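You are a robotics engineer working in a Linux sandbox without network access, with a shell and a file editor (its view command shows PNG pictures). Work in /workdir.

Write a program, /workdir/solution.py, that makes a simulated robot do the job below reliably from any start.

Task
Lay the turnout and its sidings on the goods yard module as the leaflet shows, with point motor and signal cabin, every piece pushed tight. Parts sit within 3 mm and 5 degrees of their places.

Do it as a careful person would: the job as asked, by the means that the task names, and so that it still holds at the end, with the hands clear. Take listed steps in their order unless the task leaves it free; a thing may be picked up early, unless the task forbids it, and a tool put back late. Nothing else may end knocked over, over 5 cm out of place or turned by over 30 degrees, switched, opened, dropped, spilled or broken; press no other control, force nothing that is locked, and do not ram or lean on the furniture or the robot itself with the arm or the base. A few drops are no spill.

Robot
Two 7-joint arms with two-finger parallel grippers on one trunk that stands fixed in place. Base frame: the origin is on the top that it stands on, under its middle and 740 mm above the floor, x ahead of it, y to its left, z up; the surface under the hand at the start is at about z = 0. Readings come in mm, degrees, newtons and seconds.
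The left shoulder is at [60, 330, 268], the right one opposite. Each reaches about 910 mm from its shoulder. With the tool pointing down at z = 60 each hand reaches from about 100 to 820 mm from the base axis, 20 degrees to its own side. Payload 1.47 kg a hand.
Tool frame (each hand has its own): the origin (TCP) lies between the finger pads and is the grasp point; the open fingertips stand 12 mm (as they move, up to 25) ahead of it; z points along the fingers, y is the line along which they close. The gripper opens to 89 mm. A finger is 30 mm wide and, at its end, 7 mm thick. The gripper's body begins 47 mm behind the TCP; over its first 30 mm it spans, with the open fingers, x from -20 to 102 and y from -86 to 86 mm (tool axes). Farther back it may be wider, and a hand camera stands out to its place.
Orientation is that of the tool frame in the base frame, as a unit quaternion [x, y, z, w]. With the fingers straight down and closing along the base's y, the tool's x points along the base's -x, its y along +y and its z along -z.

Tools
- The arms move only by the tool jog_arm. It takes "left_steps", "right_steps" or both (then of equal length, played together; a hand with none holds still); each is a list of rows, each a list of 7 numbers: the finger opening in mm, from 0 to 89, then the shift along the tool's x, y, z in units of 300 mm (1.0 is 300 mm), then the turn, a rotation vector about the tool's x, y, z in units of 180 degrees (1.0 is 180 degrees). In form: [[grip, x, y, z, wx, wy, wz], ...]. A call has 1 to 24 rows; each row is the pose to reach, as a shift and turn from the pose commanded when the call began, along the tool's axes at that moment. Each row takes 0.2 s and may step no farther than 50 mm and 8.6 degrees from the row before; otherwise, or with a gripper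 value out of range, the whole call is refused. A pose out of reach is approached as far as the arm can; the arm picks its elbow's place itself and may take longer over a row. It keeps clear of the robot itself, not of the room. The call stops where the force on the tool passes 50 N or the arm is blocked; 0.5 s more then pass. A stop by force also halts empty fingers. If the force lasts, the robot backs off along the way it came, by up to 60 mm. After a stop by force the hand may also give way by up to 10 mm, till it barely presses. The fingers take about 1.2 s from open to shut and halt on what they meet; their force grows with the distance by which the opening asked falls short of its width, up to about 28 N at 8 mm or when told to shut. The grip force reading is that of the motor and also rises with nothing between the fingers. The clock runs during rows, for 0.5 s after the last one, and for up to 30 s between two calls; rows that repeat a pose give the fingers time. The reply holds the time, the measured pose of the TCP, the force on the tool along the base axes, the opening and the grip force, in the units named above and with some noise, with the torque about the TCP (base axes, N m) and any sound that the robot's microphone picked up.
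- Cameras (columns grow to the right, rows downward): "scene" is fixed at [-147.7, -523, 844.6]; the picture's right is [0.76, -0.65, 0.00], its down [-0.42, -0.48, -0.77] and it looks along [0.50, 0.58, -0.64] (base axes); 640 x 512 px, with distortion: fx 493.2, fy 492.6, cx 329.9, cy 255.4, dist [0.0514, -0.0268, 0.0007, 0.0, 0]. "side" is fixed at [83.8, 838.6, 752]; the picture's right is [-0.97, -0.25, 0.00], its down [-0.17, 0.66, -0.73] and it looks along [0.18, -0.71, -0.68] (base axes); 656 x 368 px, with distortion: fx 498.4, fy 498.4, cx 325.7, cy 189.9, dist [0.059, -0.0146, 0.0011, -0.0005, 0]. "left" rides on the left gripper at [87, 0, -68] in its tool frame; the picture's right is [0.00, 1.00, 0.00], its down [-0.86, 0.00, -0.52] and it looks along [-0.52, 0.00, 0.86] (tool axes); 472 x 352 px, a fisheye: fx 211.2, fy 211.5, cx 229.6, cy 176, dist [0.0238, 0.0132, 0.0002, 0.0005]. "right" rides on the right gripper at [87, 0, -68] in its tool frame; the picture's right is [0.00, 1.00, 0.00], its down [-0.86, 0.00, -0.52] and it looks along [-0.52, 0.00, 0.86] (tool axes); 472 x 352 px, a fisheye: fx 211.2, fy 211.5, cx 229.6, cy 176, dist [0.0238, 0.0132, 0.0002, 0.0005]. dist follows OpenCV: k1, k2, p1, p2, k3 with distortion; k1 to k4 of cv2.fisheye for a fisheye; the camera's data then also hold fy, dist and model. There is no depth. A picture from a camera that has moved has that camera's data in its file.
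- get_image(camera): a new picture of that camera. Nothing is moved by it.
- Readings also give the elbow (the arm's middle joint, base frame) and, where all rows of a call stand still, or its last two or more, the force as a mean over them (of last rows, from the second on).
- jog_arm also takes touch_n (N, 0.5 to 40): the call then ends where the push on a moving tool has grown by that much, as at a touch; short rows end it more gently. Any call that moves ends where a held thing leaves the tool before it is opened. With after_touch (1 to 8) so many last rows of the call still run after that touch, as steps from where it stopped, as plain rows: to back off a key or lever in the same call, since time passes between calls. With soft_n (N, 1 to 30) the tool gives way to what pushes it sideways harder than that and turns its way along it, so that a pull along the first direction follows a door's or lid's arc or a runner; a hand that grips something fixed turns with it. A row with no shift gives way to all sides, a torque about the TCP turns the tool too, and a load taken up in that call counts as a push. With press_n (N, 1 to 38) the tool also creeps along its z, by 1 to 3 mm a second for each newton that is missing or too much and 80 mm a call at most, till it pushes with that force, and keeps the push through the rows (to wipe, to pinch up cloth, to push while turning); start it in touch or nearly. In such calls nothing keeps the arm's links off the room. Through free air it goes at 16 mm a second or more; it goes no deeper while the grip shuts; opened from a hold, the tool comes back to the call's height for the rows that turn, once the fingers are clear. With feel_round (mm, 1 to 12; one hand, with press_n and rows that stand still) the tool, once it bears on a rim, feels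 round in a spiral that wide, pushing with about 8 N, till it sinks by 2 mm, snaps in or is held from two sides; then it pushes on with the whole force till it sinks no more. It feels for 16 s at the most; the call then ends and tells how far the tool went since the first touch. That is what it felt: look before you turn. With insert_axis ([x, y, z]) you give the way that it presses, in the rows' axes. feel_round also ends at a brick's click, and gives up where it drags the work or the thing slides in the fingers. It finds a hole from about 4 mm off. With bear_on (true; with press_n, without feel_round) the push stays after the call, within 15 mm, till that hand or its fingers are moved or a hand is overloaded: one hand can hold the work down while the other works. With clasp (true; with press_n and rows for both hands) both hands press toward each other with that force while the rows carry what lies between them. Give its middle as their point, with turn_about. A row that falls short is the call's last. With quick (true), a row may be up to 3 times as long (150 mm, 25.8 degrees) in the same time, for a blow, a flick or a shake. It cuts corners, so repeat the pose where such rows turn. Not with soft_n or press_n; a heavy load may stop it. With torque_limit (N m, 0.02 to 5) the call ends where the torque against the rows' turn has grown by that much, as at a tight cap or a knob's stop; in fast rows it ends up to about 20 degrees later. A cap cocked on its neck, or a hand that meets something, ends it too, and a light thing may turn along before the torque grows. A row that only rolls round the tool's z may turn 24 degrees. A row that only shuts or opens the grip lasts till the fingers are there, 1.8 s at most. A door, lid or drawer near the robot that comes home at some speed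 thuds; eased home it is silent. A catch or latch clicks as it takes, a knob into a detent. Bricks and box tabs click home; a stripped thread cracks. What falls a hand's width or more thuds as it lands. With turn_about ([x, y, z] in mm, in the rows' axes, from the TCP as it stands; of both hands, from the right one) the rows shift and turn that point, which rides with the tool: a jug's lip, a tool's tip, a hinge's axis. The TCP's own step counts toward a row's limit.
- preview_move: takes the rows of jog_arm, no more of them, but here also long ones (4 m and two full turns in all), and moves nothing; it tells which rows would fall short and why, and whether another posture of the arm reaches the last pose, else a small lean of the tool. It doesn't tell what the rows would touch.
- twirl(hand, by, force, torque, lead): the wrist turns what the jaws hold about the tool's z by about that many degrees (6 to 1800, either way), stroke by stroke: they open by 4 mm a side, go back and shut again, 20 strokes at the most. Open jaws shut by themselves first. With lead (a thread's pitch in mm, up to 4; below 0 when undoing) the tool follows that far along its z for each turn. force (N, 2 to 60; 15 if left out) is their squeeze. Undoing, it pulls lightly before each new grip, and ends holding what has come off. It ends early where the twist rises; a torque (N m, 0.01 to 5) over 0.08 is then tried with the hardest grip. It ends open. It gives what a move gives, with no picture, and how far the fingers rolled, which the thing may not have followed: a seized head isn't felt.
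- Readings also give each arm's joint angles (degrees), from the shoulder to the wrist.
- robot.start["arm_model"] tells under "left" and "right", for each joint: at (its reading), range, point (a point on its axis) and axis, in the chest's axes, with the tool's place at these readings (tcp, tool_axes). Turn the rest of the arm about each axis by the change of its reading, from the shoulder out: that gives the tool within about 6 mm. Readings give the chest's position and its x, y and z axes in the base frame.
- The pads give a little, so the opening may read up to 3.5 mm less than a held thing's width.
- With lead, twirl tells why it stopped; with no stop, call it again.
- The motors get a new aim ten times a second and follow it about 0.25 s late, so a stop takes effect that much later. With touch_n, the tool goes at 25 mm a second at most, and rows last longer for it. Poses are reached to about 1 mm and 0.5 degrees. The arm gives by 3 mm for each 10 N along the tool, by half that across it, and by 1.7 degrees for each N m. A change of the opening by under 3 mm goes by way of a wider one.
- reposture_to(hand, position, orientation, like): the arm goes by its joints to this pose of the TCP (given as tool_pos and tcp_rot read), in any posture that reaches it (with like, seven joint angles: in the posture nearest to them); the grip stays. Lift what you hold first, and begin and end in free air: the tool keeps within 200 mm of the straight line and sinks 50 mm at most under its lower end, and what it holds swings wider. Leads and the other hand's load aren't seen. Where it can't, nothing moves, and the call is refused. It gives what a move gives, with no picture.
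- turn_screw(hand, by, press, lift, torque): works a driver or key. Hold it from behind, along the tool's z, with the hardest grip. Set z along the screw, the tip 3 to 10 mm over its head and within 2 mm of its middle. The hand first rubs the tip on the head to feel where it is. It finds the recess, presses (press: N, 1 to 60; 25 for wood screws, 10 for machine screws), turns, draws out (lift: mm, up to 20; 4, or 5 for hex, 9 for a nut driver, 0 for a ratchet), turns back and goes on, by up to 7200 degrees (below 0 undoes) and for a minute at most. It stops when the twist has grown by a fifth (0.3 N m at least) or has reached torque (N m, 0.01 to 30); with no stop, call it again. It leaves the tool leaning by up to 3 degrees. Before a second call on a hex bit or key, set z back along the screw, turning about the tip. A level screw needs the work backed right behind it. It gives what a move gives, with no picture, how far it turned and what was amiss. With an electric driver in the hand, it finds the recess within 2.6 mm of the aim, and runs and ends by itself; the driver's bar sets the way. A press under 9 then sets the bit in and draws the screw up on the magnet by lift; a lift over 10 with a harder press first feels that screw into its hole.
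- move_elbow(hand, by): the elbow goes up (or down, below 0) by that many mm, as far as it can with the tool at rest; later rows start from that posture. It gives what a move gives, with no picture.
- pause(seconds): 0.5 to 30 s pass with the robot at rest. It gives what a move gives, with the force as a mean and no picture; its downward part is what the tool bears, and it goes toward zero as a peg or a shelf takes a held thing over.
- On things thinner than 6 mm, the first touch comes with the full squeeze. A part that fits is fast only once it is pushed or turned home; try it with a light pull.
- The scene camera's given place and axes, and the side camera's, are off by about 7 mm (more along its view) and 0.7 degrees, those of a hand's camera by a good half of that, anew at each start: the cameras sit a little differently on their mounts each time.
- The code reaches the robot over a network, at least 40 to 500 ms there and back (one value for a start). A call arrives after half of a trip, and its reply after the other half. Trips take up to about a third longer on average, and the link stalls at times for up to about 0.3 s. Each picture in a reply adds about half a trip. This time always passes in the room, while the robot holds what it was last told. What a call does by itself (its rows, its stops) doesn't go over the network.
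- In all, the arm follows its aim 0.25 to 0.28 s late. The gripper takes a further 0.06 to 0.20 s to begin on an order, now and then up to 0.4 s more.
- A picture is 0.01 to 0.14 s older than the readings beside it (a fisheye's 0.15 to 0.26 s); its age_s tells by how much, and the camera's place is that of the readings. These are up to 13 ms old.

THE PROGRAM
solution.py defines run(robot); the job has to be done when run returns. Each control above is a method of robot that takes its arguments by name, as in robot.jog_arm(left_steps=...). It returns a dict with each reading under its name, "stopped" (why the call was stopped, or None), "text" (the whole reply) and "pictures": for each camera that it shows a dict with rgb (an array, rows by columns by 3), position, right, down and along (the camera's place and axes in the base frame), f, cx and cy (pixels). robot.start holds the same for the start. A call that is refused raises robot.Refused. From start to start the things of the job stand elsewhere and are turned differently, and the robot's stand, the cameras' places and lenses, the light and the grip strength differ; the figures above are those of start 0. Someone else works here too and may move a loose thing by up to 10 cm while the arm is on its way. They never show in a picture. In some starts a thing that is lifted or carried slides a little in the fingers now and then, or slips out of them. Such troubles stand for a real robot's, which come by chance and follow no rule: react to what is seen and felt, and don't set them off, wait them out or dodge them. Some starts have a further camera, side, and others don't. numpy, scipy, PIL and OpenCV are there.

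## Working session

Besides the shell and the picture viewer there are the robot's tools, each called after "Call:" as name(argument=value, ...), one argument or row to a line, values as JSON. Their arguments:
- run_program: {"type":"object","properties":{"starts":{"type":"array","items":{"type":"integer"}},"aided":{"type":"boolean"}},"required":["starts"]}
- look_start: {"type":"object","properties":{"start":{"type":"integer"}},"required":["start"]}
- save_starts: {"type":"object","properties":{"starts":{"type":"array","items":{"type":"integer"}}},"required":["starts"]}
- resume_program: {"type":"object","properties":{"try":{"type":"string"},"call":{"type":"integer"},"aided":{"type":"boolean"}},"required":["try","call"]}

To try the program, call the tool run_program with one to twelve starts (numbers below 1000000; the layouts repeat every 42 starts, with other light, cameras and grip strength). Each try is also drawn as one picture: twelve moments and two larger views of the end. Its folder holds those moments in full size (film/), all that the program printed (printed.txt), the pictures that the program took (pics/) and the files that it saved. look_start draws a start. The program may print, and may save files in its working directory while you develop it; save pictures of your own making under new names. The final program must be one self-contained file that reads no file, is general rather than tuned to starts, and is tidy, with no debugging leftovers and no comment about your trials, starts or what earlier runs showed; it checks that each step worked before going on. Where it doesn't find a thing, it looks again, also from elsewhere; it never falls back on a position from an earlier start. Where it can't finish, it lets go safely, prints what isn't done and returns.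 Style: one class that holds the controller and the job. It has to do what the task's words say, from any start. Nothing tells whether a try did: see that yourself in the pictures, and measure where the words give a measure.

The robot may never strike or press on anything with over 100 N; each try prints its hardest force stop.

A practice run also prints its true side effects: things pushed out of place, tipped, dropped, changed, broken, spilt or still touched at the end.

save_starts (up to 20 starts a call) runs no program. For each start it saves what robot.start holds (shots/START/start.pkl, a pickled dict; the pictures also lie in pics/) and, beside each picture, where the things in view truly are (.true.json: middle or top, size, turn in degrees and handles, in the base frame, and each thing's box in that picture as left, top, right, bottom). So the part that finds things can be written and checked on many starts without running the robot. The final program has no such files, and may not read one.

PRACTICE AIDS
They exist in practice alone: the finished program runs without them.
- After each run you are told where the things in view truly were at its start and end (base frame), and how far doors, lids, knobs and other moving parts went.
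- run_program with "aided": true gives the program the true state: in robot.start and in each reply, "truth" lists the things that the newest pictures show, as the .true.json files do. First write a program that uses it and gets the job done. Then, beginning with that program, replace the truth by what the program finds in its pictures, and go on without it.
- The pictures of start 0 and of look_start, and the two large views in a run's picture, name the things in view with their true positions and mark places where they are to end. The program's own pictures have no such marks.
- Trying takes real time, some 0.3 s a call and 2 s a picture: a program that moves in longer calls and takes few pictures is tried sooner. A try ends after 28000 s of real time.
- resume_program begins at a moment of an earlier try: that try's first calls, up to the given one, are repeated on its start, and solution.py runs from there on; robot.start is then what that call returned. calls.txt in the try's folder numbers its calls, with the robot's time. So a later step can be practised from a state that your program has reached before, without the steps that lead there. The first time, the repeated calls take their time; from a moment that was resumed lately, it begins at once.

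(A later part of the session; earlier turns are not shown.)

Call:
run_program(
  starts=[30,31,32,33,34,35],
)

```text
start 30: the program ran to its end; ended at 554 s after 329 calls; force stops 0; side effects: none; picture: runs/043_start30/film.png
truly, at the start (base frame, mm): feeder track section middle [200.0, 616.0, 10.0], turned -29.0 degrees; turnout section middle [340.0, 465.0, 9.0], turned 5.0 degrees; level crossing section middle [246.0, 443.0, 9.0], turned -4.0 degrees; red buffer stop middle [292.0, 142.0, 13.0], turned 3.0 degrees; curved track section middle [354.0, 188.0, 9.0], turned -4.0 degrees; concrete buffer stop middle [194.0, 173.0, 14.0], turned -34.0 degrees; point motor middle [135.0, 473.0, 9.0], turned -8.0 degrees; signal cabin middle [166.0, 259.0, 23.0], turned 18.0 degrees; grey cleaning caddy middle [187.0, 815.0, 12.0], turned -90.0 degrees; pier footing middle [365.0, -13.0, 11.0], turned -91.0 degrees; pier footing middle [365.0, -74.0, 11.0], turned -91.0 degrees; stone abutment middle [250.0, -14.0, 31.0], turned 94.0 degrees; pier footing middle [365.0, -137.0, 11.0], turned -93.0 degrees; girder span middle [297.0, -65.0, 8.0], turned -92.0 degrees; pier cap middle [365.0, -199.0, 9.0], turned -87.0 degrees; girder span middle [297.0, -194.0, 8.0], turned -93.0 degrees
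truly, at the end (base frame, mm): feeder track section middle [456.0, 579.0, 22.0], turned 0.0 degrees; turnout section middle [442.0, 428.0, 21.0], turned 0.0 degrees; level crossing section middle [456.0, 281.0, 21.0], turned 0.0 degrees; red buffer stop middle [456.0, 230.0, 25.0], turned 0.0 degrees; curved track section middle [421.0, 239.0, 21.0], turned 0.0 degrees; concrete buffer stop middle [412.0, 146.0, 26.0], turned 0.0 degrees; point motor middle [483.0, 528.0, 21.0], turned -90.0 degrees; signal cabin middle [408.0, 572.0, 35.0], turned -90.0 degrees; oil bottle middle [437.0, 736.0, 36.0], turned -90.0 degrees; swab tube middle [437.0, 791.0, 43.0], turned -90.0 degrees; rail cleaner bottle middle [437.0, 852.0, 48.0], turned -90.0 degrees; grey cleaning caddy middle [187.0, 815.0, 12.0], turned -90.0 degrees; goods yard leaflet middle [662.0, 330.0, 133.0], turned -87.0 degrees; red polishing cloth middle [478.0, 1020.0, 21.0]
The goods yard is laid.

start 31: the program ran to its end; ended at 614 s after 355 calls; force stops 0; side effects: none; picture: runs/043_start31/film.png
truly, at the start (base frame, mm): feeder track section middle [243.0, 397.0, 10.0], turned -11.0 degrees; turnout section middle [324.0, 257.0, 9.0], turned 1.0 degrees; level crossing section middle [249.0, 259.0, 9.0], turned -25.0 degrees; red buffer stop middle [257.0, 90.0, 13.0], turned 22.0 degrees; curved track section middle [340.0, -14.0, 9.0], turned -3.0 degrees; concrete buffer stop middle [272.0, -127.0, 14.0], turned 19.0 degrees; point motor middle [148.0, 59.0, 9.0], turned -45.0 degrees; signal cabin middle [169.0, 388.0, 23.0], turned -3.0 degrees; oil bottle middle [437.0, 536.0, 36.0], turned -90.0 degrees; swab tube middle [437.0, 591.0, 43.0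], turned -90.0 degrees; rail cleaner bottle middle [437.0, 652.0, 48.0], turned -90.0 degrees; goods yard leaflet middle [635.0, 111.0, 133.0], turned -94.0 degrees; grey cleaning caddy middle [187.0, 615.0, 12.0], turned -90.0 degrees; red polishing cloth middle [478.0, 820.0, 21.0]; pier footing middle [365.0, -213.0, 11.0], turned -91.0 degrees; stone abutment middle [250.0, -214.0, 31.0], turned 94.0 degrees
truly, at the end (base frame, mm): feeder track section middle [456.0, 379.0, 22.0], turned 0.0 degrees; turnout section middle [442.0, 228.0, 21.0], turned 0.0 degrees; level crossing section middle [455.0, 81.0, 21.0], turned 0.0 degrees; red buffer stop middle [455.0, 30.0, 25.0], turned 0.0 degrees; curved track section middle [420.0, 39.0, 21.0], turned 0.0 degrees; concrete buffer stop middle [411.0, -54.0, 26.0], turned 0.0 degrees; point motor middle [483.0, 328.0, 21.0], turned -90.0 degrees; signal cabin middle [408.0, 372.0, 35.0], turned -90.0 degrees; oil bottle middle [437.0, 536.0, 36.0], turned -90.0 degrees; swab tube middle [437.0, 591.0, 43.0], turned -90.0 degrees; rail cleaner bottle middle [437.0, 652.0, 48.0], turned -90.0 degrees; grey cleaning caddy middle [187.0, 615.0, 12.0], turned -90.0 degrees; goods yard leaflet middle [635.0, 111.0, 133.0], turned -94.0 degrees; red polishing cloth middle [478.0, 820.0, 21.0]
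Looking again: the red buffer stop is not where it was.
The goods yard is laid.

start 32: the program ran to its end; ended at 565 s after 310 calls; force stops 0; side effects: none; picture: runs/043_start32/film.png
truly, at the start (base frame, mm): feeder track section middle [203.0, 381.0, 10.0], turned 28.0 degrees; turnout section middle [336.0, 288.0, 9.0], turned 2.0 degrees; level crossing section middle [235.0, 139.0, 9.0], turned -2.0 degrees; red buffer stop middle [248.0, 63.0, 13.0], turned 30.0 degrees; curved track section middle [318.0, 17.0, 9.0], turned 3.0 degrees; concrete buffer stop middle [326.0, -125.0, 14.0], turned -17.0 degrees; point motor middle [248.0, 244.0, 9.0], turned 148.0 degrees; signal cabin middle [146.0, 70.0, 23.0], turned -52.0 degrees; swab tube middle [437.0, 591.0, 43.0], turned -90.0 degrees; oil bottle middle [437.0, 536.0, 36.0], turned -90.0 degrees; rail cleaner bottle middle [437.0, 652.0, 48.0], turned -90.0 degrees; goods yard leaflet middle [628.0, 218.0, 133.0], turned -90.0 degrees; pier footing middle [365.0, -212.0, 11.0], turned -91.0 degrees; stone abutment middle [250.0, -214.0, 31.0], turned 94.0 degrees; grey cleaning caddy middle [187.0, 615.0, 12.0], turned -90.0 degrees; pier footing middle [365.0, -274.0, 11.0], turned -91.0 degrees
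truly, at the end (base frame, mm): feeder track section middle [456.0, 379.0, 22.0], turned 0.0 degrees; turnout section middle [442.0, 228.0, 21.0], turned 0.0 degrees; level crossing section middle [455.0, 81.0, 21.0], turned 0.0 degrees; red buffer stop middle [455.0, 30.0, 25.0], turned 0.0 degrees; curved track section middle [420.0, 39.0, 21.0], turned 0.0 degrees; concrete buffer stop middle [411.0, -54.0, 26.0], turned 0.0 degrees; point motor middle [483.0, 328.0, 21.0], turned -90.0 degrees; signal cabin middle [408.0, 373.0, 35.0], turned -90.0 degrees; oil bottle middle [437.0, 536.0, 36.0], turned -90.0 degrees; swab tube middle [437.0, 591.0, 43.0], turned -90.0 degrees; rail cleaner bottle middle [437.0, 652.0, 48.0], turned -90.0 degrees; goods yard leaflet middle [628.0, 218.0, 133.0], turned -90.0 degrees; grey cleaning caddy middle [187.0, 615.0, 12.0], turned -90.0 degrees; red polishing cloth middle [478.0, 821.0, 21.0]
The goods yard is laid.

start 33: the program ran to its end; ended at 666 s after 350 calls; force stops 0; side effects: none; picture: runs/043_start33/film.png
truly, at the start (base frame, mm): feeder track section middle [273.0, 529.0, 10.0], turned 5.0 degrees; turnout section middle [338.0, 474.0, 9.0], turned 5.0 degrees; level crossing section middle [213.0, 407.0, 9.0], turned -19.0 degrees; red buffer stop middle [251.0, 168.0, 13.0], turned -6.0 degrees; curved track section middle [344.0, 186.0, 9.0], turned 18.0 degrees; concrete buffer stop middle [139.0, 253.0, 14.0], turned -11.0 degrees; point motor middle [101.0, 627.0, 9.0], turned 77.0 degrees; signal cabin middle [178.0, 551.0, 23.0], turned 99.0 degrees; grey cleaning caddy middle [187.0, 815.0, 12.0], turned -90.0 degrees; pier footing middle [365.0, -13.0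, 11.0], turned -91.0 degrees; pier footing middle [365.0, -74.0, 11.0], turned -91.0 degrees; goods yard leaflet middle [634.0, 259.0, 133.0], turned -82.0 degrees; stone abutment middle [250.0, -14.0, 31.0], turned 94.0 degrees; girder span middle [297.0, -65.0, 8.0], turned -92.0 degrees; pier footing middle [365.0, -137.0, 11.0], turned -93.0 degrees; pier cap middle [365.0, -199.0, 9.0], turned -87.0 degrees
truly, at the end (base frame, mm): feeder track section middle [456.0, 579.0, 22.0], turned 0.0 degrees; turnout section middle [442.0, 428.0, 21.0], turned 0.0 degrees; level crossing section middle [456.0, 281.0, 21.0], turned 0.0 degrees; red buffer stop middle [456.0, 230.0, 25.0], turned 0.0 degrees; curved track section middle [420.0, 239.0, 21.0], turned 0.0 degrees; concrete buffer stop middle [412.0, 146.0, 26.0], turned 0.0 degrees; point motor middle [483.0, 528.0, 21.0], turned -90.0 degrees; signal cabin middle [408.0, 573.0, 35.0], turned -90.0 degrees; oil bottle middle [437.0, 736.0, 36.0], turned -90.0 degrees; swab tube middle [437.0, 791.0, 43.0], turned -90.0 degrees; rail cleaner bottle middle [437.0, 852.0, 48.0], turned -90.0 degrees; grey cleaning caddy middle [187.0, 815.0, 12.0], turned -90.0 degrees; red polishing cloth middle [478.0, 1020.0, 21.0]; goods yard leaflet middle [634.0, 259.0, 133.0], turned -82.0 degrees
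The goods yard is laid.

start 34: the program ran to its end; ended at 573 s after 332 calls; force stops 0; side effects: none; picture: runs/043_start34/film.png
truly, at the start (base frame, mm): feeder track section middle [223.0, 520.0, 10.0], turned -7.0 degrees; turnout section middle [328.0, 347.0, 9.0], turned -5.0 degrees; level crossing section middle [236.0, 336.0, 9.0], turned -16.0 degrees; red buffer stop middle [198.0, 217.0, 13.0], turned 14.0 degrees; curved track section middle [316.0, 98.0, 9.0], turned -15.0 degrees; concrete buffer stop middle [325.0, -34.0, 14.0], turned 11.0 degrees; point motor middle [172.0, 519.0, 9.0], turned -67.0 degrees; signal cabin middle [231.0, 414.0, 23.0], turned -150.0 degrees; pier footing middle [365.0, -112.0, 11.0], turned -91.0 degrees; grey cleaning caddy middle [187.0, 715.0, 12.0], turned -90.0 degrees; stone abutment middle [250.0, -114.0, 31.0], turned 94.0 degrees; pier footing middle [365.0, -174.0, 11.0], turned -91.0 degrees; girder span middle [297.0, -165.0, 8.0], turned -92.0 degrees; pier footing middle [365.0, -236.0, 11.0], turned -93.0 degrees; goods yard leaflet middle [634.0, 331.0, 133.0], turned -88.0 degrees
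truly, at the end (base frame, mm): feeder track section middle [456.0, 479.0, 22.0], turned 0.0 degrees; turnout section middle [443.0, 328.0, 21.0], turned 0.0 degrees; level crossing section middle [456.0, 181.0, 21.0], turned 0.0 degrees; red buffer stop middle [457.0, 130.0, 25.0], turned 0.0 degrees; curved track section middle [421.0, 139.0, 21.0], turned 0.0 degrees; concrete buffer stop middle [413.0, 46.0, 26.0], turned 0.0 degrees; point motor middle [483.0, 428.0, 21.0], turned -90.0 degrees; signal cabin middle [408.0, 473.0, 35.0], turned -90.0 degrees; goods yard leaflet middle [634.0, 331.0, 133.0], turned -88.0 degrees; oil bottle middle [437.0, 636.0, 36.0], turned -90.0 degrees; swab tube middle [437.0, 691.0, 43.0], turned -90.0 degrees; rail cleaner bottle middle [437.0, 752.0, 48.0], turned -90.0 degrees; grey cleaning caddy middle [187.0, 715.0, 12.0], turned -90.0 degrees
The goods yard is laid.

start 35: the program ran to its end; ended at 659 s after 350 calls; force stops 0; side effects: none; picture: runs/043_start35/film.png
truly, at the start (base frame, mm): feeder track section middle [239.0, 444.0, 10.0], turned -5.0 degrees; turnout section middle [324.0, 407.0, 9.0], turned 10.0 degrees; level crossing section middle [241.0, 345.0, 9.0], turned -3.0 degrees; red buffer stop middle [221.0, 248.0, 13.0], turned 8.0 degrees; curved track section middle [353.0, 168.0, 9.0], turned -2.0 degrees; concrete buffer stop middle [278.0, 47.0, 14.0], turned -10.0 degrees; point motor middle [195.0, 84.0, 9.0], turned -84.0 degrees; signal cabin middle [165.0, 398.0, 23.0], turned 75.0 degrees; grey cleaning caddy middle [187.0, 715.0, 12.0], turned -90.0 degrees; pier footing middle [365.0, -113.0, 11.0], turned -91.0 degrees; stone abutment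 middle [250.0, -114.0, 31.0], turned 94.0 degrees; swab tube middle [437.0, 691.0, 43.0], turned -90.0 degrees; rail cleaner bottle middle [437.0, 752.0, 48.0], turned -90.0 degrees; goods yard leaflet middle [640.0, 223.0, 133.0], turned -89.0 degrees; oil bottle middle [437.0, 636.0, 36.0], turned -90.0 degrees; pier footing middle [365.0, -174.0, 11.0], turned -91.0 degrees
truly, at the end (base frame, mm): feeder track section middle [456.0, 479.0, 22.0], turned 0.0 degrees; turnout section middle [442.0, 328.0, 21.0], turned 0.0 degrees; level crossing section middle [456.0, 181.0, 21.0], turned 0.0 degrees; red buffer stop middle [456.0, 130.0, 25.0], turned 0.0 degrees; curved track section middle [420.0, 139.0, 21.0], turned 0.0 degrees; concrete buffer stop middle [412.0, 46.0, 26.0], turned 0.0 degrees; point motor middle [483.0, 428.0, 21.0], turned -90.0 degrees; signal cabin middle [408.0, 472.0, 35.0], turned -90.0 degrees; oil bottle middle [437.0, 636.0, 36.0], turned -90.0 degrees; swab tube middle [437.0, 691.0, 43.0], turned -90.0 degrees; rail cleaner bottle middle [437.0, 752.0, 48.0], turned -90.0 degrees; grey cleaning caddy middle [187.0, 715.0, 12.0], turned -90.0 degrees; goods yard leaflet middle [640.0, 223.0, 133.0], turned -89.0 degrees; red polishing cloth middle [478.0, 920.0, 21.0]
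Looking again: the fingers did not close on the turnout as expected.
The goods yard is laid.
```

View /workdir/runs/043_start35/film.png

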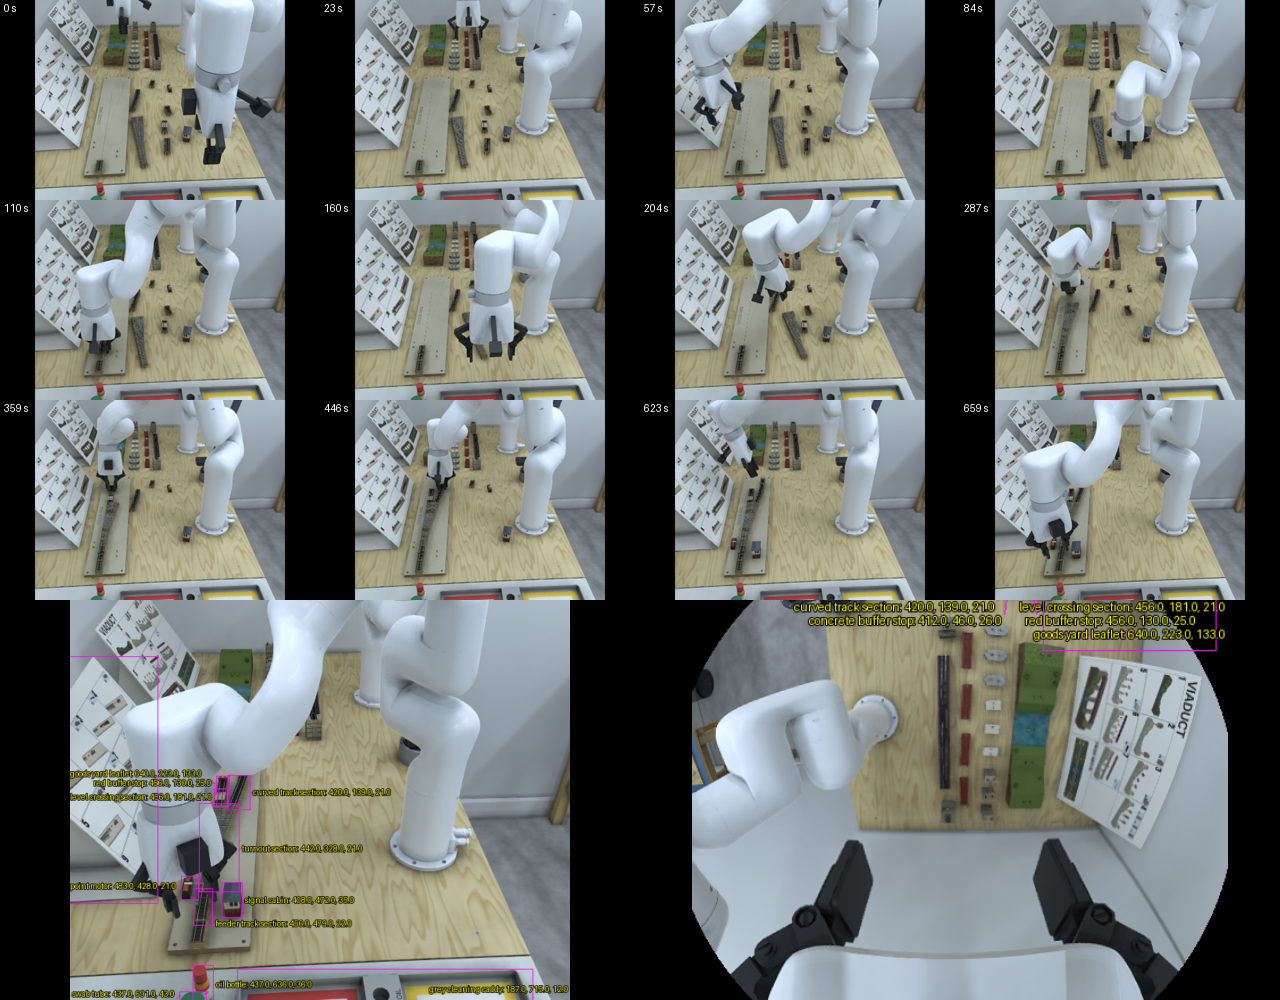

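Call:
run_program(
  starts=[36,37,38,39,40,41],
)

```text
start 36: the program ran to its end; ended at 545 s after 350 calls; force stops 0; side effects: none; picture: runs/044_start36/film.png
truly, at the start (base frame, mm): feeder track section middle [247.0, 510.0, 10.0], turned -23.0 degrees; turnout section middle [321.0, 363.0, 9.0], turned 2.0 degrees; level crossing section middle [251.0, 266.0, 9.0], turned 6.0 degrees; red buffer stop middle [204.0, 152.0, 13.0], turned -10.0 degrees; curved track section middle [360.0, 127.0, 9.0], turned 12.0 degrees; concrete buffer stop middle [272.0, 5.0, 14.0], turned 29.0 degrees; point motor middle [229.0, 360.0, 9.0], turned -121.0 degrees; signal cabin middle [192.0, 251.0, 23.0], turned 62.0 degrees; goods yard leaflet middle [648.0, 204.0, 133.0], turned -96.0 degrees; oil bottle middle [437.0, 636.0, 36.0], turned -90.0 degrees; pier footing middle [365.0, -113.0, 11.0], turned -91.0 degrees; swab tube middle [437.0, 691.0, 43.0], turned -90.0 degrees; stone abutment middle [250.0, -114.0, 31.0], turned 94.0 degrees; rail cleaner bottle middle [437.0, 752.0, 48.0], turned -90.0 degrees; pier footing middle [365.0, -174.0, 11.0], turned -91.0 degrees; girder span middle [297.0, -165.0, 8.0], turned -92.0 degrees
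truly, at the end (base frame, mm): feeder track section middle [456.0, 479.0, 22.0], turned 0.0 degrees; turnout section middle [442.0, 328.0, 21.0], turned 0.0 degrees; level crossing section middle [456.0, 181.0, 21.0], turned 0.0 degrees; red buffer stop middle [456.0, 130.0, 25.0], turned 0.0 degrees; curved track section middle [420.0, 139.0, 21.0], turned 0.0 degrees; concrete buffer stop middle [411.0, 46.0, 26.0], turned 0.0 degrees; point motor middle [483.0, 428.0, 21.0], turned -90.0 degrees; signal cabin middle [408.0, 473.0, 35.0], turned -90.0 degrees; oil bottle middle [437.0, 636.0, 36.0], turned -90.0 degrees; swab tube middle [437.0, 691.0, 43.0], turned -90.0 degrees; rail cleaner bottle middle [437.0, 752.0, 48.0], turned -90.0 degrees; grey cleaning caddy middle [187.0, 715.0, 12.0], turned -90.0 degrees; red polishing cloth middle [478.0, 920.0, 21.0]; goods yard leaflet middle [648.0, 204.0, 133.0], turned -96.0 degrees
Looking again: the signal cabin slipped out of the fingers.
The goods yard is laid.

start 37: the program ran to its end; ended at 1090 s after 564 calls; force stops 0; side effects: none; picture: runs/044_start37/film.png
truly, at the start (base frame, mm): feeder track section middle [153.0, 548.0, 10.0], turned -24.0 degrees; turnout section middle [312.0, 512.0, 9.0], turned 4.0 degrees; level crossing section middle [239.0, 332.0, 9.0], turned 28.0 degrees; red buffer stop middle [229.0, 243.0, 13.0], turned -21.0 degrees; curved track section middle [349.0, 225.0, 9.0], turned -3.0 degrees; concrete buffer stop middle [296.0, 222.0, 14.0], turned 3.0 degrees; point motor middle [215.0, 431.0, 9.0], turned -24.0 degrees; signal cabin middle [158.0, 192.0, 23.0], turned 175.0 degrees; pier footing middle [365.0, -13.0, 11.0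], turned -91.0 degrees; pier footing middle [365.0, -74.0, 11.0], turned -91.0 degrees; pier footing middle [365.0, -137.0, 11.0], turned -93.0 degrees; stone abutment middle [250.0, -14.0, 31.0], turned 94.0 degrees; girder span middle [297.0, -65.0, 8.0], turned -92.0 degrees; grey cleaning caddy middle [187.0, 815.0, 12.0], turned -90.0 degrees; pier cap middle [365.0, -199.0, 9.0], turned -87.0 degrees; girder span middle [297.0, -194.0, 8.0], turned -93.0 degrees
truly, at the end (base frame, mm): feeder track section middle [456.0, 579.0, 22.0], turned 0.0 degrees; turnout section middle [442.0, 428.0, 21.0], turned 0.0 degrees; level crossing section middle [456.0, 281.0, 21.0], turned 0.0 degrees; red buffer stop middle [456.0, 230.0, 25.0], turned 0.0 degrees; curved track section middle [421.0, 239.0, 21.0], turned 0.0 degrees; concrete buffer stop middle [412.0, 146.0, 26.0], turned 0.0 degrees; point motor middle [483.0, 528.0, 21.0], turned -90.0 degrees; signal cabin middle [408.0, 573.0, 35.0], turned -90.0 degrees; goods yard leaflet middle [602.0, 326.0, 133.0], turned -90.0 degrees; oil bottle middle [437.0, 736.0, 36.0], turned -90.0 degrees; swab tube middle [437.0, 791.0, 43.0], turned -90.0 degrees; rail cleaner bottle middle [437.0, 852.0, 48.0], turned -90.0 degrees; grey cleaning caddy middle [187.0, 815.0, 12.0], turned -90.0 degrees
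Looking again: a part has been moved.
Looking again: found no grip on the point motor.
Looking again: found no grip on the point motor.
The goods yard is laid.

start 38: the program ran to its end; ended at 750 s after 396 calls; force stops 0; side effects: none; picture: runs/044_start38/film.png
truly, at the start (base frame, mm): feeder track section middle [244.0, 365.0, 10.0], turned 19.0 degrees; turnout section middle [316.0, 322.0, 9.0], turned -2.0 degrees; level crossing section middle [204.0, 151.0, 9.0], turned -13.0 degrees; red buffer stop middle [238.0, 57.0, 13.0], turned -31.0 degrees; curved track section middle [364.0, 29.0, 9.0], turned 9.0 degrees; concrete buffer stop middle [292.0, -112.0, 14.0], turned 20.0 degrees; point motor middle [165.0, 306.0, 9.0], turned -145.0 degrees; signal cabin middle [189.0, -38.0, 23.0], turned 29.0 degrees; oil bottle middle [437.0, 536.0, 36.0], turned -90.0 degrees; swab tube middle [437.0, 591.0, 43.0], turned -90.0 degrees; rail cleaner bottle middle [437.0, 652.0, 48.0], turned -90.0 degrees; goods yard leaflet middle [640.0, 54.0, 133.0], turned -83.0 degrees; grey cleaning caddy middle [187.0, 615.0, 12.0], turned -90.0 degrees; pier footing middle [365.0, -212.0, 11.0], turned -91.0 degrees; red polishing cloth middle [478.0, 821.0, 21.0]; stone abutment middle [250.0, -214.0, 31.0], turned 94.0 degrees
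truly, at the end (base frame, mm): feeder track section middle [456.0, 379.0, 22.0], turned 0.0 degrees; turnout section middle [442.0, 228.0, 21.0], turned 0.0 degrees; level crossing section middle [456.0, 81.0, 21.0], turned 0.0 degrees; red buffer stop middle [456.0, 30.0, 25.0], turned 0.0 degrees; curved track section middle [420.0, 39.0, 21.0], turned 0.0 degrees; concrete buffer stop middle [411.0, -54.0, 26.0], turned 0.0 degrees; point motor middle [483.0, 328.0, 21.0], turned -90.0 degrees; signal cabin middle [408.0, 373.0, 35.0], turned -90.0 degrees; oil bottle middle [437.0, 536.0, 36.0], turned -90.0 degrees; swab tube middle [437.0, 591.0, 43.0], turned -90.0 degrees; goods yard leaflet middle [640.0, 54.0, 133.0], turned -83.0 degrees; rail cleaner bottle middle [437.0, 652.0, 48.0], turned -90.0 degrees; grey cleaning caddy middle [187.0, 615.0, 12.0], turned -90.0 degrees
Looking again: the fingers did not close on the turnout as expected.
The goods yard is laid.

start 39: the program ran to its end; ended at 648 s after 343 calls; force stops 0; side effects: none; picture: runs/044_start39/film.png
truly, at the start (base frame, mm): feeder track section middle [139.0, 548.0, 10.0], turned 12.0 degrees; turnout section middle [309.0, 439.0, 9.0], turned 0.0 degrees; level crossing section middle [233.0, 358.0, 9.0], turned 4.0 degrees; red buffer stop middle [233.0, 220.0, 13.0], turned -7.0 degrees; curved track section middle [359.0, 183.0, 9.0], turned 10.0 degrees; concrete buffer stop middle [151.0, 240.0, 14.0], turned -34.0 degrees; point motor middle [187.0, 355.0, 9.0], turned 97.0 degrees; signal cabin middle [245.0, 432.0, 23.0], turned -115.0 degrees; pier footing middle [365.0, -13.0, 11.0], turned -91.0 degrees; pier footing middle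 [365.0, -74.0, 11.0], turned -91.0 degrees; goods yard leaflet middle [620.0, 278.0, 133.0], turned -92.0 degrees; pier footing middle [365.0, -137.0, 11.0], turned -93.0 degrees; girder span middle [297.0, -65.0, 8.0], turned -92.0 degrees; stone abutment middle [250.0, -14.0, 31.0], turned 94.0 degrees; grey cleaning caddy middle [187.0, 815.0, 12.0], turned -90.0 degrees; viaduct leaflet middle [684.0, -257.0, 133.0], turned -90.0 degrees
truly, at the end (base frame, mm): feeder track section middle [456.0, 579.0, 22.0], turned 0.0 degrees; turnout section middle [442.0, 428.0, 21.0], turned 0.0 degrees; level crossing section middle [456.0, 281.0, 21.0], turned 0.0 degrees; red buffer stop middle [455.0, 230.0, 25.0], turned 0.0 degrees; curved track section middle [420.0, 239.0, 21.0], turned 0.0 degrees; concrete buffer stop middle [411.0, 146.0, 26.0], turned 0.0 degrees; point motor middle [483.0, 528.0, 21.0], turned -90.0 degrees; signal cabin middle [408.0, 573.0, 35.0], turned -90.0 degrees; oil bottle middle [437.0, 736.0, 36.0], turned -90.0 degrees; swab tube middle [437.0, 791.0, 43.0], turned -90.0 degrees; rail cleaner bottle middle [437.0, 852.0, 48.0], turned -90.0 degrees; grey cleaning caddy middle [187.0, 815.0, 12.0], turned -90.0 degrees; red polishing cloth middle [478.0, 1020.0, 21.0]; goods yard leaflet middle [620.0, 278.0, 133.0], turned -92.0 degrees
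The goods yard is laid.

start 40: the program ran to its end; ended at 545 s after 319 calls; force stops 0; side effects: none; picture: runs/044_start40/film.png
truly, at the start (base frame, mm): feeder track section middle [249.0, 326.0, 10.0], turned -20.0 degrees; turnout section middle [351.0, 200.0, 9.0], turned -1.0 degrees; level crossing section middle [260.0, 122.0, 9.0], turned -1.0 degrees; red buffer stop middle [280.0, -49.0, 13.0], turned 6.0 degrees; curved track section middle [334.0, -23.0, 9.0], turned -2.0 degrees; concrete buffer stop middle [332.0, -160.0, 14.0], turned 21.0 degrees; point motor middle [283.0, 192.0, 9.0], turned -82.0 degrees; signal cabin middle [175.0, 106.0, 23.0], turned -21.0 degrees; goods yard leaflet middle [644.0, 93.0, 133.0], turned -97.0 degrees; oil bottle middle [437.0, 486.0, 36.0], turned -90.0 degrees; swab tube middle [437.0, 541.0, 43.0], turned -90.0 degrees; rail cleaner bottle middle [437.0, 602.0, 48.0], turned -90.0 degrees; pier footing middle [365.0, -263.0, 11.0], turned -91.0 degrees; stone abutment middle [250.0, -264.0, 31.0], turned 94.0 degrees; pier footing middle [365.0, -324.0, 11.0], turned -91.0 degrees; girder span middle [297.0, -315.0, 8.0], turned -92.0 degrees
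truly, at the end (base frame, mm): feeder track section middle [456.0, 329.0, 22.0], turned 0.0 degrees; turnout section middle [442.0, 178.0, 21.0], turned 0.0 degrees; level crossing section middle [456.0, 31.0, 21.0], turned 0.0 degrees; red buffer stop middle [456.0, -20.0, 25.0], turned 0.0 degrees; curved track section middle [420.0, -11.0, 21.0], turned 0.0 degrees; concrete buffer stop middle [412.0, -104.0, 26.0], turned 0.0 degrees; point motor middle [483.0, 278.0, 21.0], turned -90.0 degrees; signal cabin middle [408.0, 322.0, 35.0], turned -90.0 degrees; oil bottle middle [437.0, 486.0, 36.0], turned -90.0 degrees; swab tube middle [437.0, 541.0, 43.0], turned -90.0 degrees; rail cleaner bottle middle [437.0, 602.0, 48.0], turned -90.0 degrees; grey cleaning caddy middle [187.0, 565.0, 12.0], turned -90.0 degrees; goods yard leaflet middle [644.0, 93.0, 133.0], turned -97.0 degrees; red polishing cloth middle [478.0, 770.0, 21.0]
The goods yard is laid.

start 41: the program ran to its end; ended at 723 s after 388 calls; force stops 0; side effects: none; picture: runs/044_start41/film.png
truly, at the start (base frame, mm): feeder track section middle [151.0, 510.0, 10.0], turned -27.0 degrees; turnout section middle [287.0, 368.0, 9.0], turned -4.0 degrees; level crossing section middle [215.0, 250.0, 9.0], turned -18.0 degrees; red buffer stop middle [173.0, 109.0, 13.0], turned 24.0 degrees; curved track section middle [268.0, 120.0, 9.0], turned 5.0 degrees; concrete buffer stop middle [244.0, -18.0, 14.0], turned 31.0 degrees; point motor middle [169.0, 326.0, 9.0], turned -16.0 degrees; signal cabin middle [109.0, 208.0, 23.0], turned 94.0 degrees; goods yard leaflet middle [614.0, 294.0, 133.0], turned -90.0 degrees; pier footing middle [315.0,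 -112.0, 11.0], turned -91.0 degrees; oil bottle middle [387.0, 636.0, 36.0], turned -90.0 degrees; swab tube middle [387.0, 691.0, 43.0], turned -90.0 degrees; pier footing middle [315.0, -174.0, 11.0], turned -91.0 degrees; stone abutment middle [200.0, -114.0, 31.0], turned 94.0 degrees; girder span middle [247.0, -165.0, 8.0], turned -92.0 degrees; rail cleaner bottle middle [387.0, 752.0, 48.0], turned -90.0 degrees
truly, at the end (base frame, mm): feeder track section middle [406.0, 479.0, 22.0], turned 0.0 degrees; turnout section middle [392.0, 328.0, 21.0], turned 0.0 degrees; level crossing section middle [406.0, 181.0, 21.0], turned 0.0 degrees; red buffer stop middle [406.0, 130.0, 25.0], turned 0.0 degrees; curved track section middle [371.0, 139.0, 21.0], turned 0.0 degrees; concrete buffer stop middle [362.0, 46.0, 26.0], turned 0.0 degrees; point motor middle [433.0, 428.0, 21.0], turned -90.0 degrees; signal cabin middle [358.0, 473.0, 35.0], turned -90.0 degrees; oil bottle middle [387.0, 636.0, 36.0], turned -90.0 degrees; swab tube middle [387.0, 691.0, 43.0], turned -90.0 degrees; rail cleaner bottle middle [387.0, 752.0, 48.0], turned -90.0 degrees; goods yard leaflet middle [614.0, 294.0, 133.0], turned -90.0 degrees; grey cleaning caddy middle [137.0, 715.0, 12.0], turned -90.0 degrees; red polishing cloth middle [427.0, 921.0, 21.0]
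Looking again: the fingers did not close on the feeder as expected.
The goods yard is laid.
```

View /workdir/runs/044_start37/film.png

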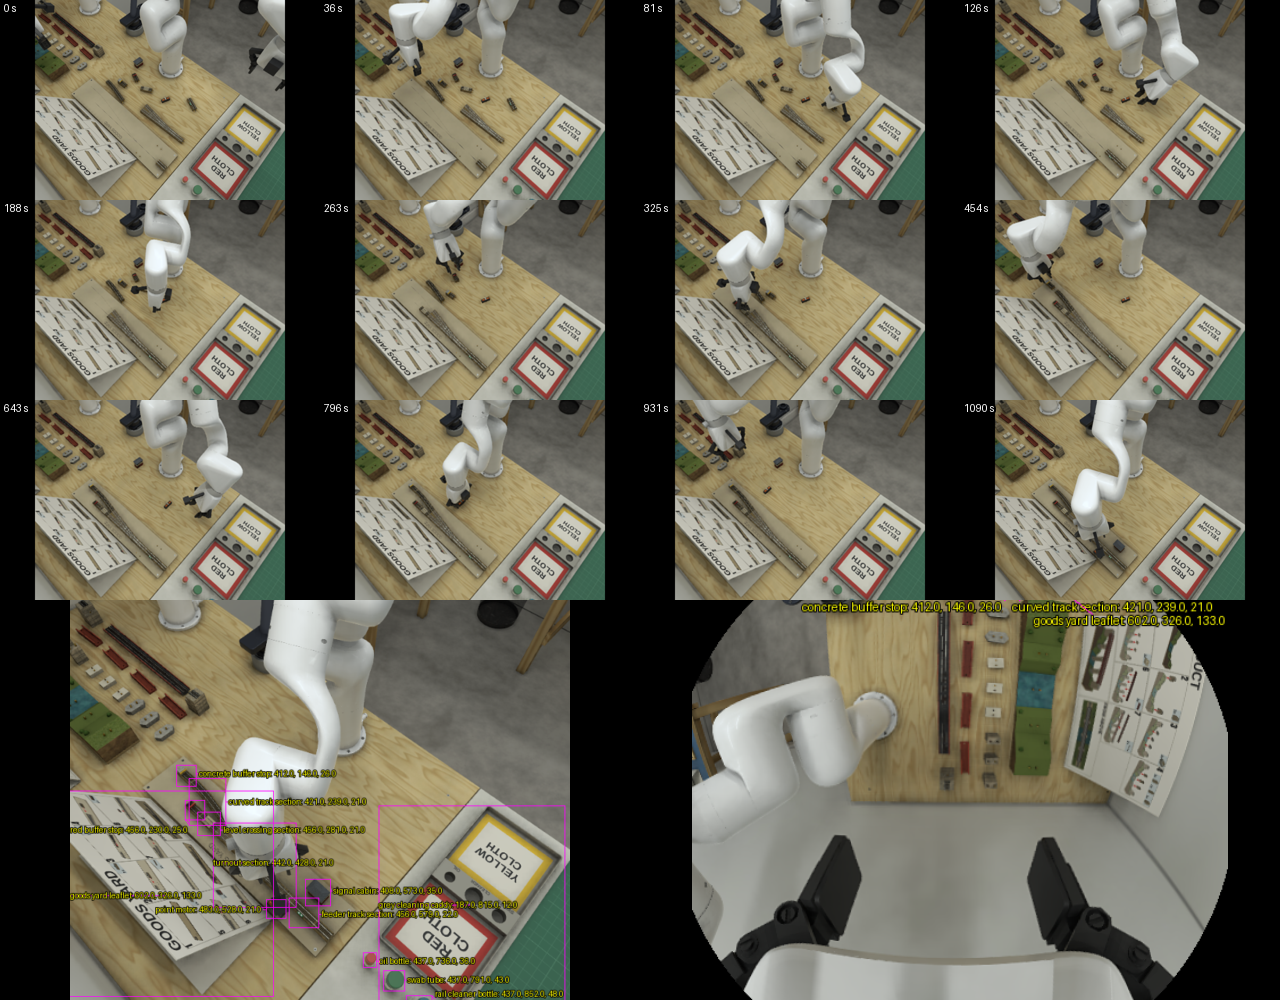

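View /workdir/runs/044_start36/film.png

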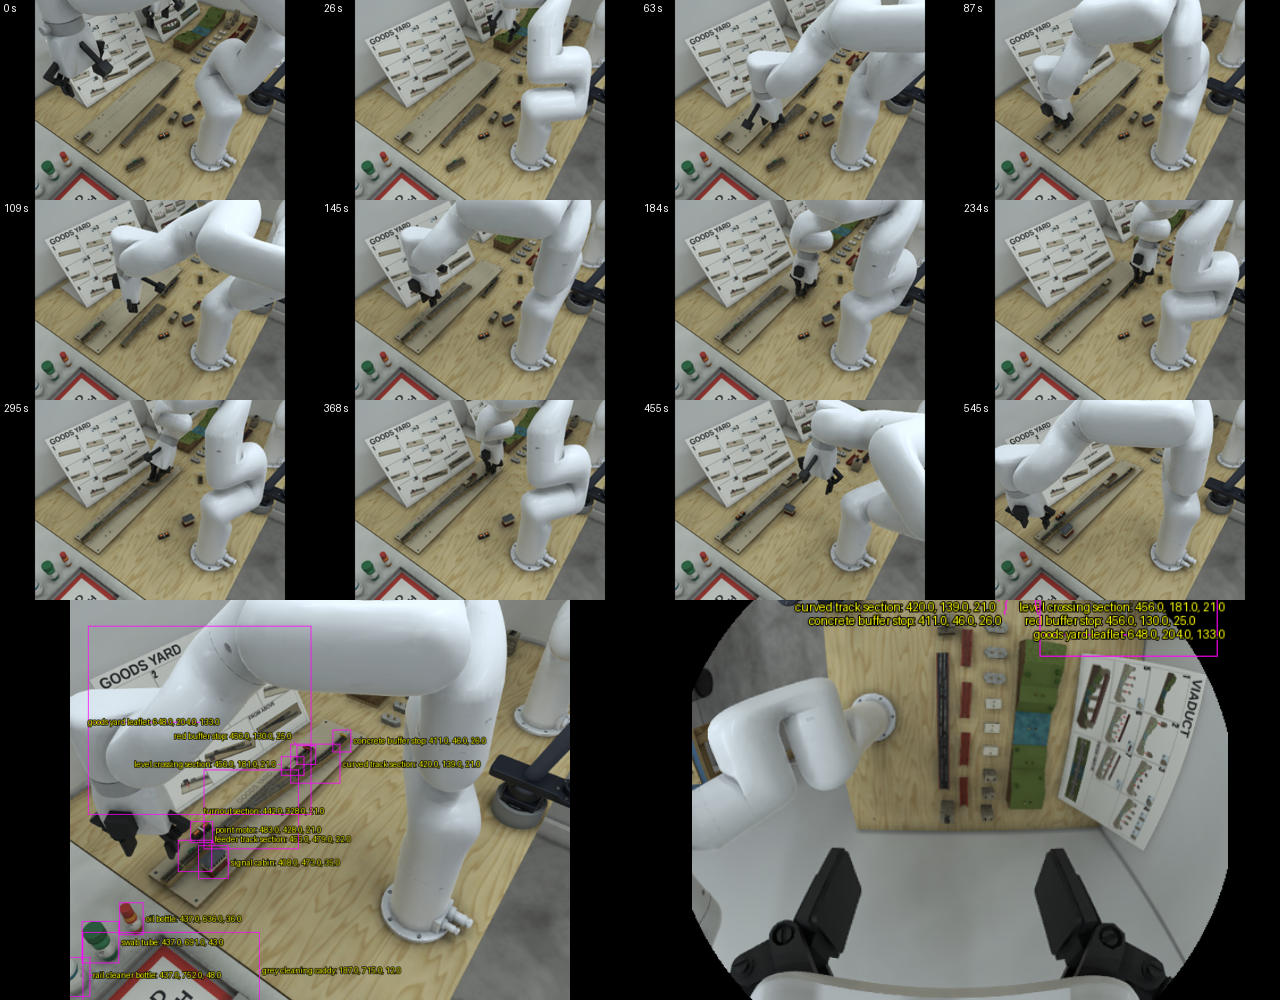

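```bash
cd /workdir && md5sum solution.py && for d in runs/043_start* runs/044_start*; do echo "== $d"; ls $d | tr '\n' ' '; echo; cat $d/printed.txt; grep -ci -E "thud|crack" $d/calls.txt; done; tail -3 runs/044_start37/calls.txt | cut -c1-400
```

```text
b48edfe4bb6076e51cf5b64db4f15bad  solution.py
== runs/043_start30
calls.txt film film.png pics printed.txt solution.py 
The goods yard is laid.
0
== runs/043_start31
calls.txt film film.png pics printed.txt solution.py 
Looking again: the red buffer stop is not where it was.
The goods yard is laid.
0
== runs/043_start32
calls.txt film film.png pics printed.txt solution.py 
The goods yard is laid.
0
== runs/043_start33
calls.txt film film.png pics printed.txt solution.py 
The goods yard is laid.
0
== runs/043_start34
calls.txt film film.png pics printed.txt solution.py 
The goods yard is laid.
0
== runs/043_start35
calls.txt film film.png pics printed.txt solution.py 
Looking again: the fingers did not close on the turnout as expected.
The goods yard is laid.
0
== runs/044_start36
calls.txt film film.png pics printed.txt solution.py 
Looking again: the signal cabin slipped out of the fingers.
The goods yard is laid.
0
== runs/044_start37
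calls.txt film film.png pics printed.txt solution.py 
Looking again: a part has been moved.
Looking again: found no grip on the point motor.
Looking again: found no grip on the point motor.
The goods yard is laid.
0
== runs/044_start38
calls.txt film film.png pics printed.txt solution.py 
Looking again: the fingers did not close on the turnout as expected.
The goods yard is laid.
0
== runs/044_start39
calls.txt film film.png pics printed.txt solution.py 
The goods yard is laid.
0
== runs/044_start40
calls.txt film film.png pics printed.txt solution.py 
The goods yard is laid.
0
== runs/044_start41
calls.txt film film.png pics printed.txt solution.py 
Looking again: the fingers did not close on the feeder as expected.
The goods yard is laid.
0
562 1087.2 s pause
563 1089.2 s jog_arm
564 1090.1 s jog_arm
```

```bash
cd /workdir && ls runs/044_start37/film; ls runs/044_start37/pics | wc -l; ls runs/044_start37/pics | tail -150 | grep png | tr '\n' ' '; python -c "
from PIL import Image
import glob
fs=sorted(glob.glob('runs/044_start37/film/*'))
print([(f,Image.open(f).size) for f in fs if f.endswith(('png','jpg'))])
"
```

```text
00_0s.png
01_36s.png
02_81s.png
03_126s.png
04_188s.png
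05_263s.png
06_325s.png
07_454s.png
08_643s.png
09_796s.png
10_931s.png
11_1090s.png
228
221_left.png 224_left.png 227_left.png 230_left.png 233_left.png 237_left.png 240_left.png 243_left.png 246_left.png 251_left.png 265_left.png 278_left.png 281_left.png 284_left.png 289_left.png 302_left.png 312_left.png 315_left.png 319_left.png 323_left.png 335_left.png 338_left.png 343_left.png 354_left.png 358_left.png 362_left.png 374_left.png 377_left.png 382_left.png 393_left.png 396_left.png 405_left.png 408_left.png 411_left.png 414_left.png 417_left.png 420_left.png 423_left.png 426_left.png 430_left.png 434_left.png 446_left.png 449_left.png 453_left.png 465_left.png 468_left.png 472_left.png 484_left.png 487_left.png 492_left.png 503_left.png 506_left.png 514_left.png 517_left.png 520_left.png 523_left.png 527_left.png 530_left.png 533_left.png 536_left.png 539_left.png 543_left.png 561_left.png 564_left.png 567_left.png 571_left.png 586_left.png 589_left.png 594_left.png 599_left.png 602_left.png 607_left.png 610_left.png 613_left.png 616_left.png [('runs/044_start37/film/00_0s.png', (640, 400)), ('runs/044_start37/film/01_36s.png', (640, 400)), ('runs/044_start37/film/02_81s.png', (640, 400)), ('runs/044_start37/film/03_126s.png', (640, 400)), ('runs/044_start37/film/04_188s.png', (640, 400)), ('runs/044_start37/film/05_263s.png', (640, 400)), ('runs/044_start37/film/06_325s.png', (640, 400)), ('runs/044_start37/film/07_454s.png', (640, 400)), ('runs/044_start37/film/08_643s.png', (640, 400)), ('runs/044_start37/film/09_796s.png', (640, 400)), ('runs/044_start37/film/10_931s.png', (640, 400)), ('runs/044_start37/film/11_1090s.png', (640, 400))]
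```

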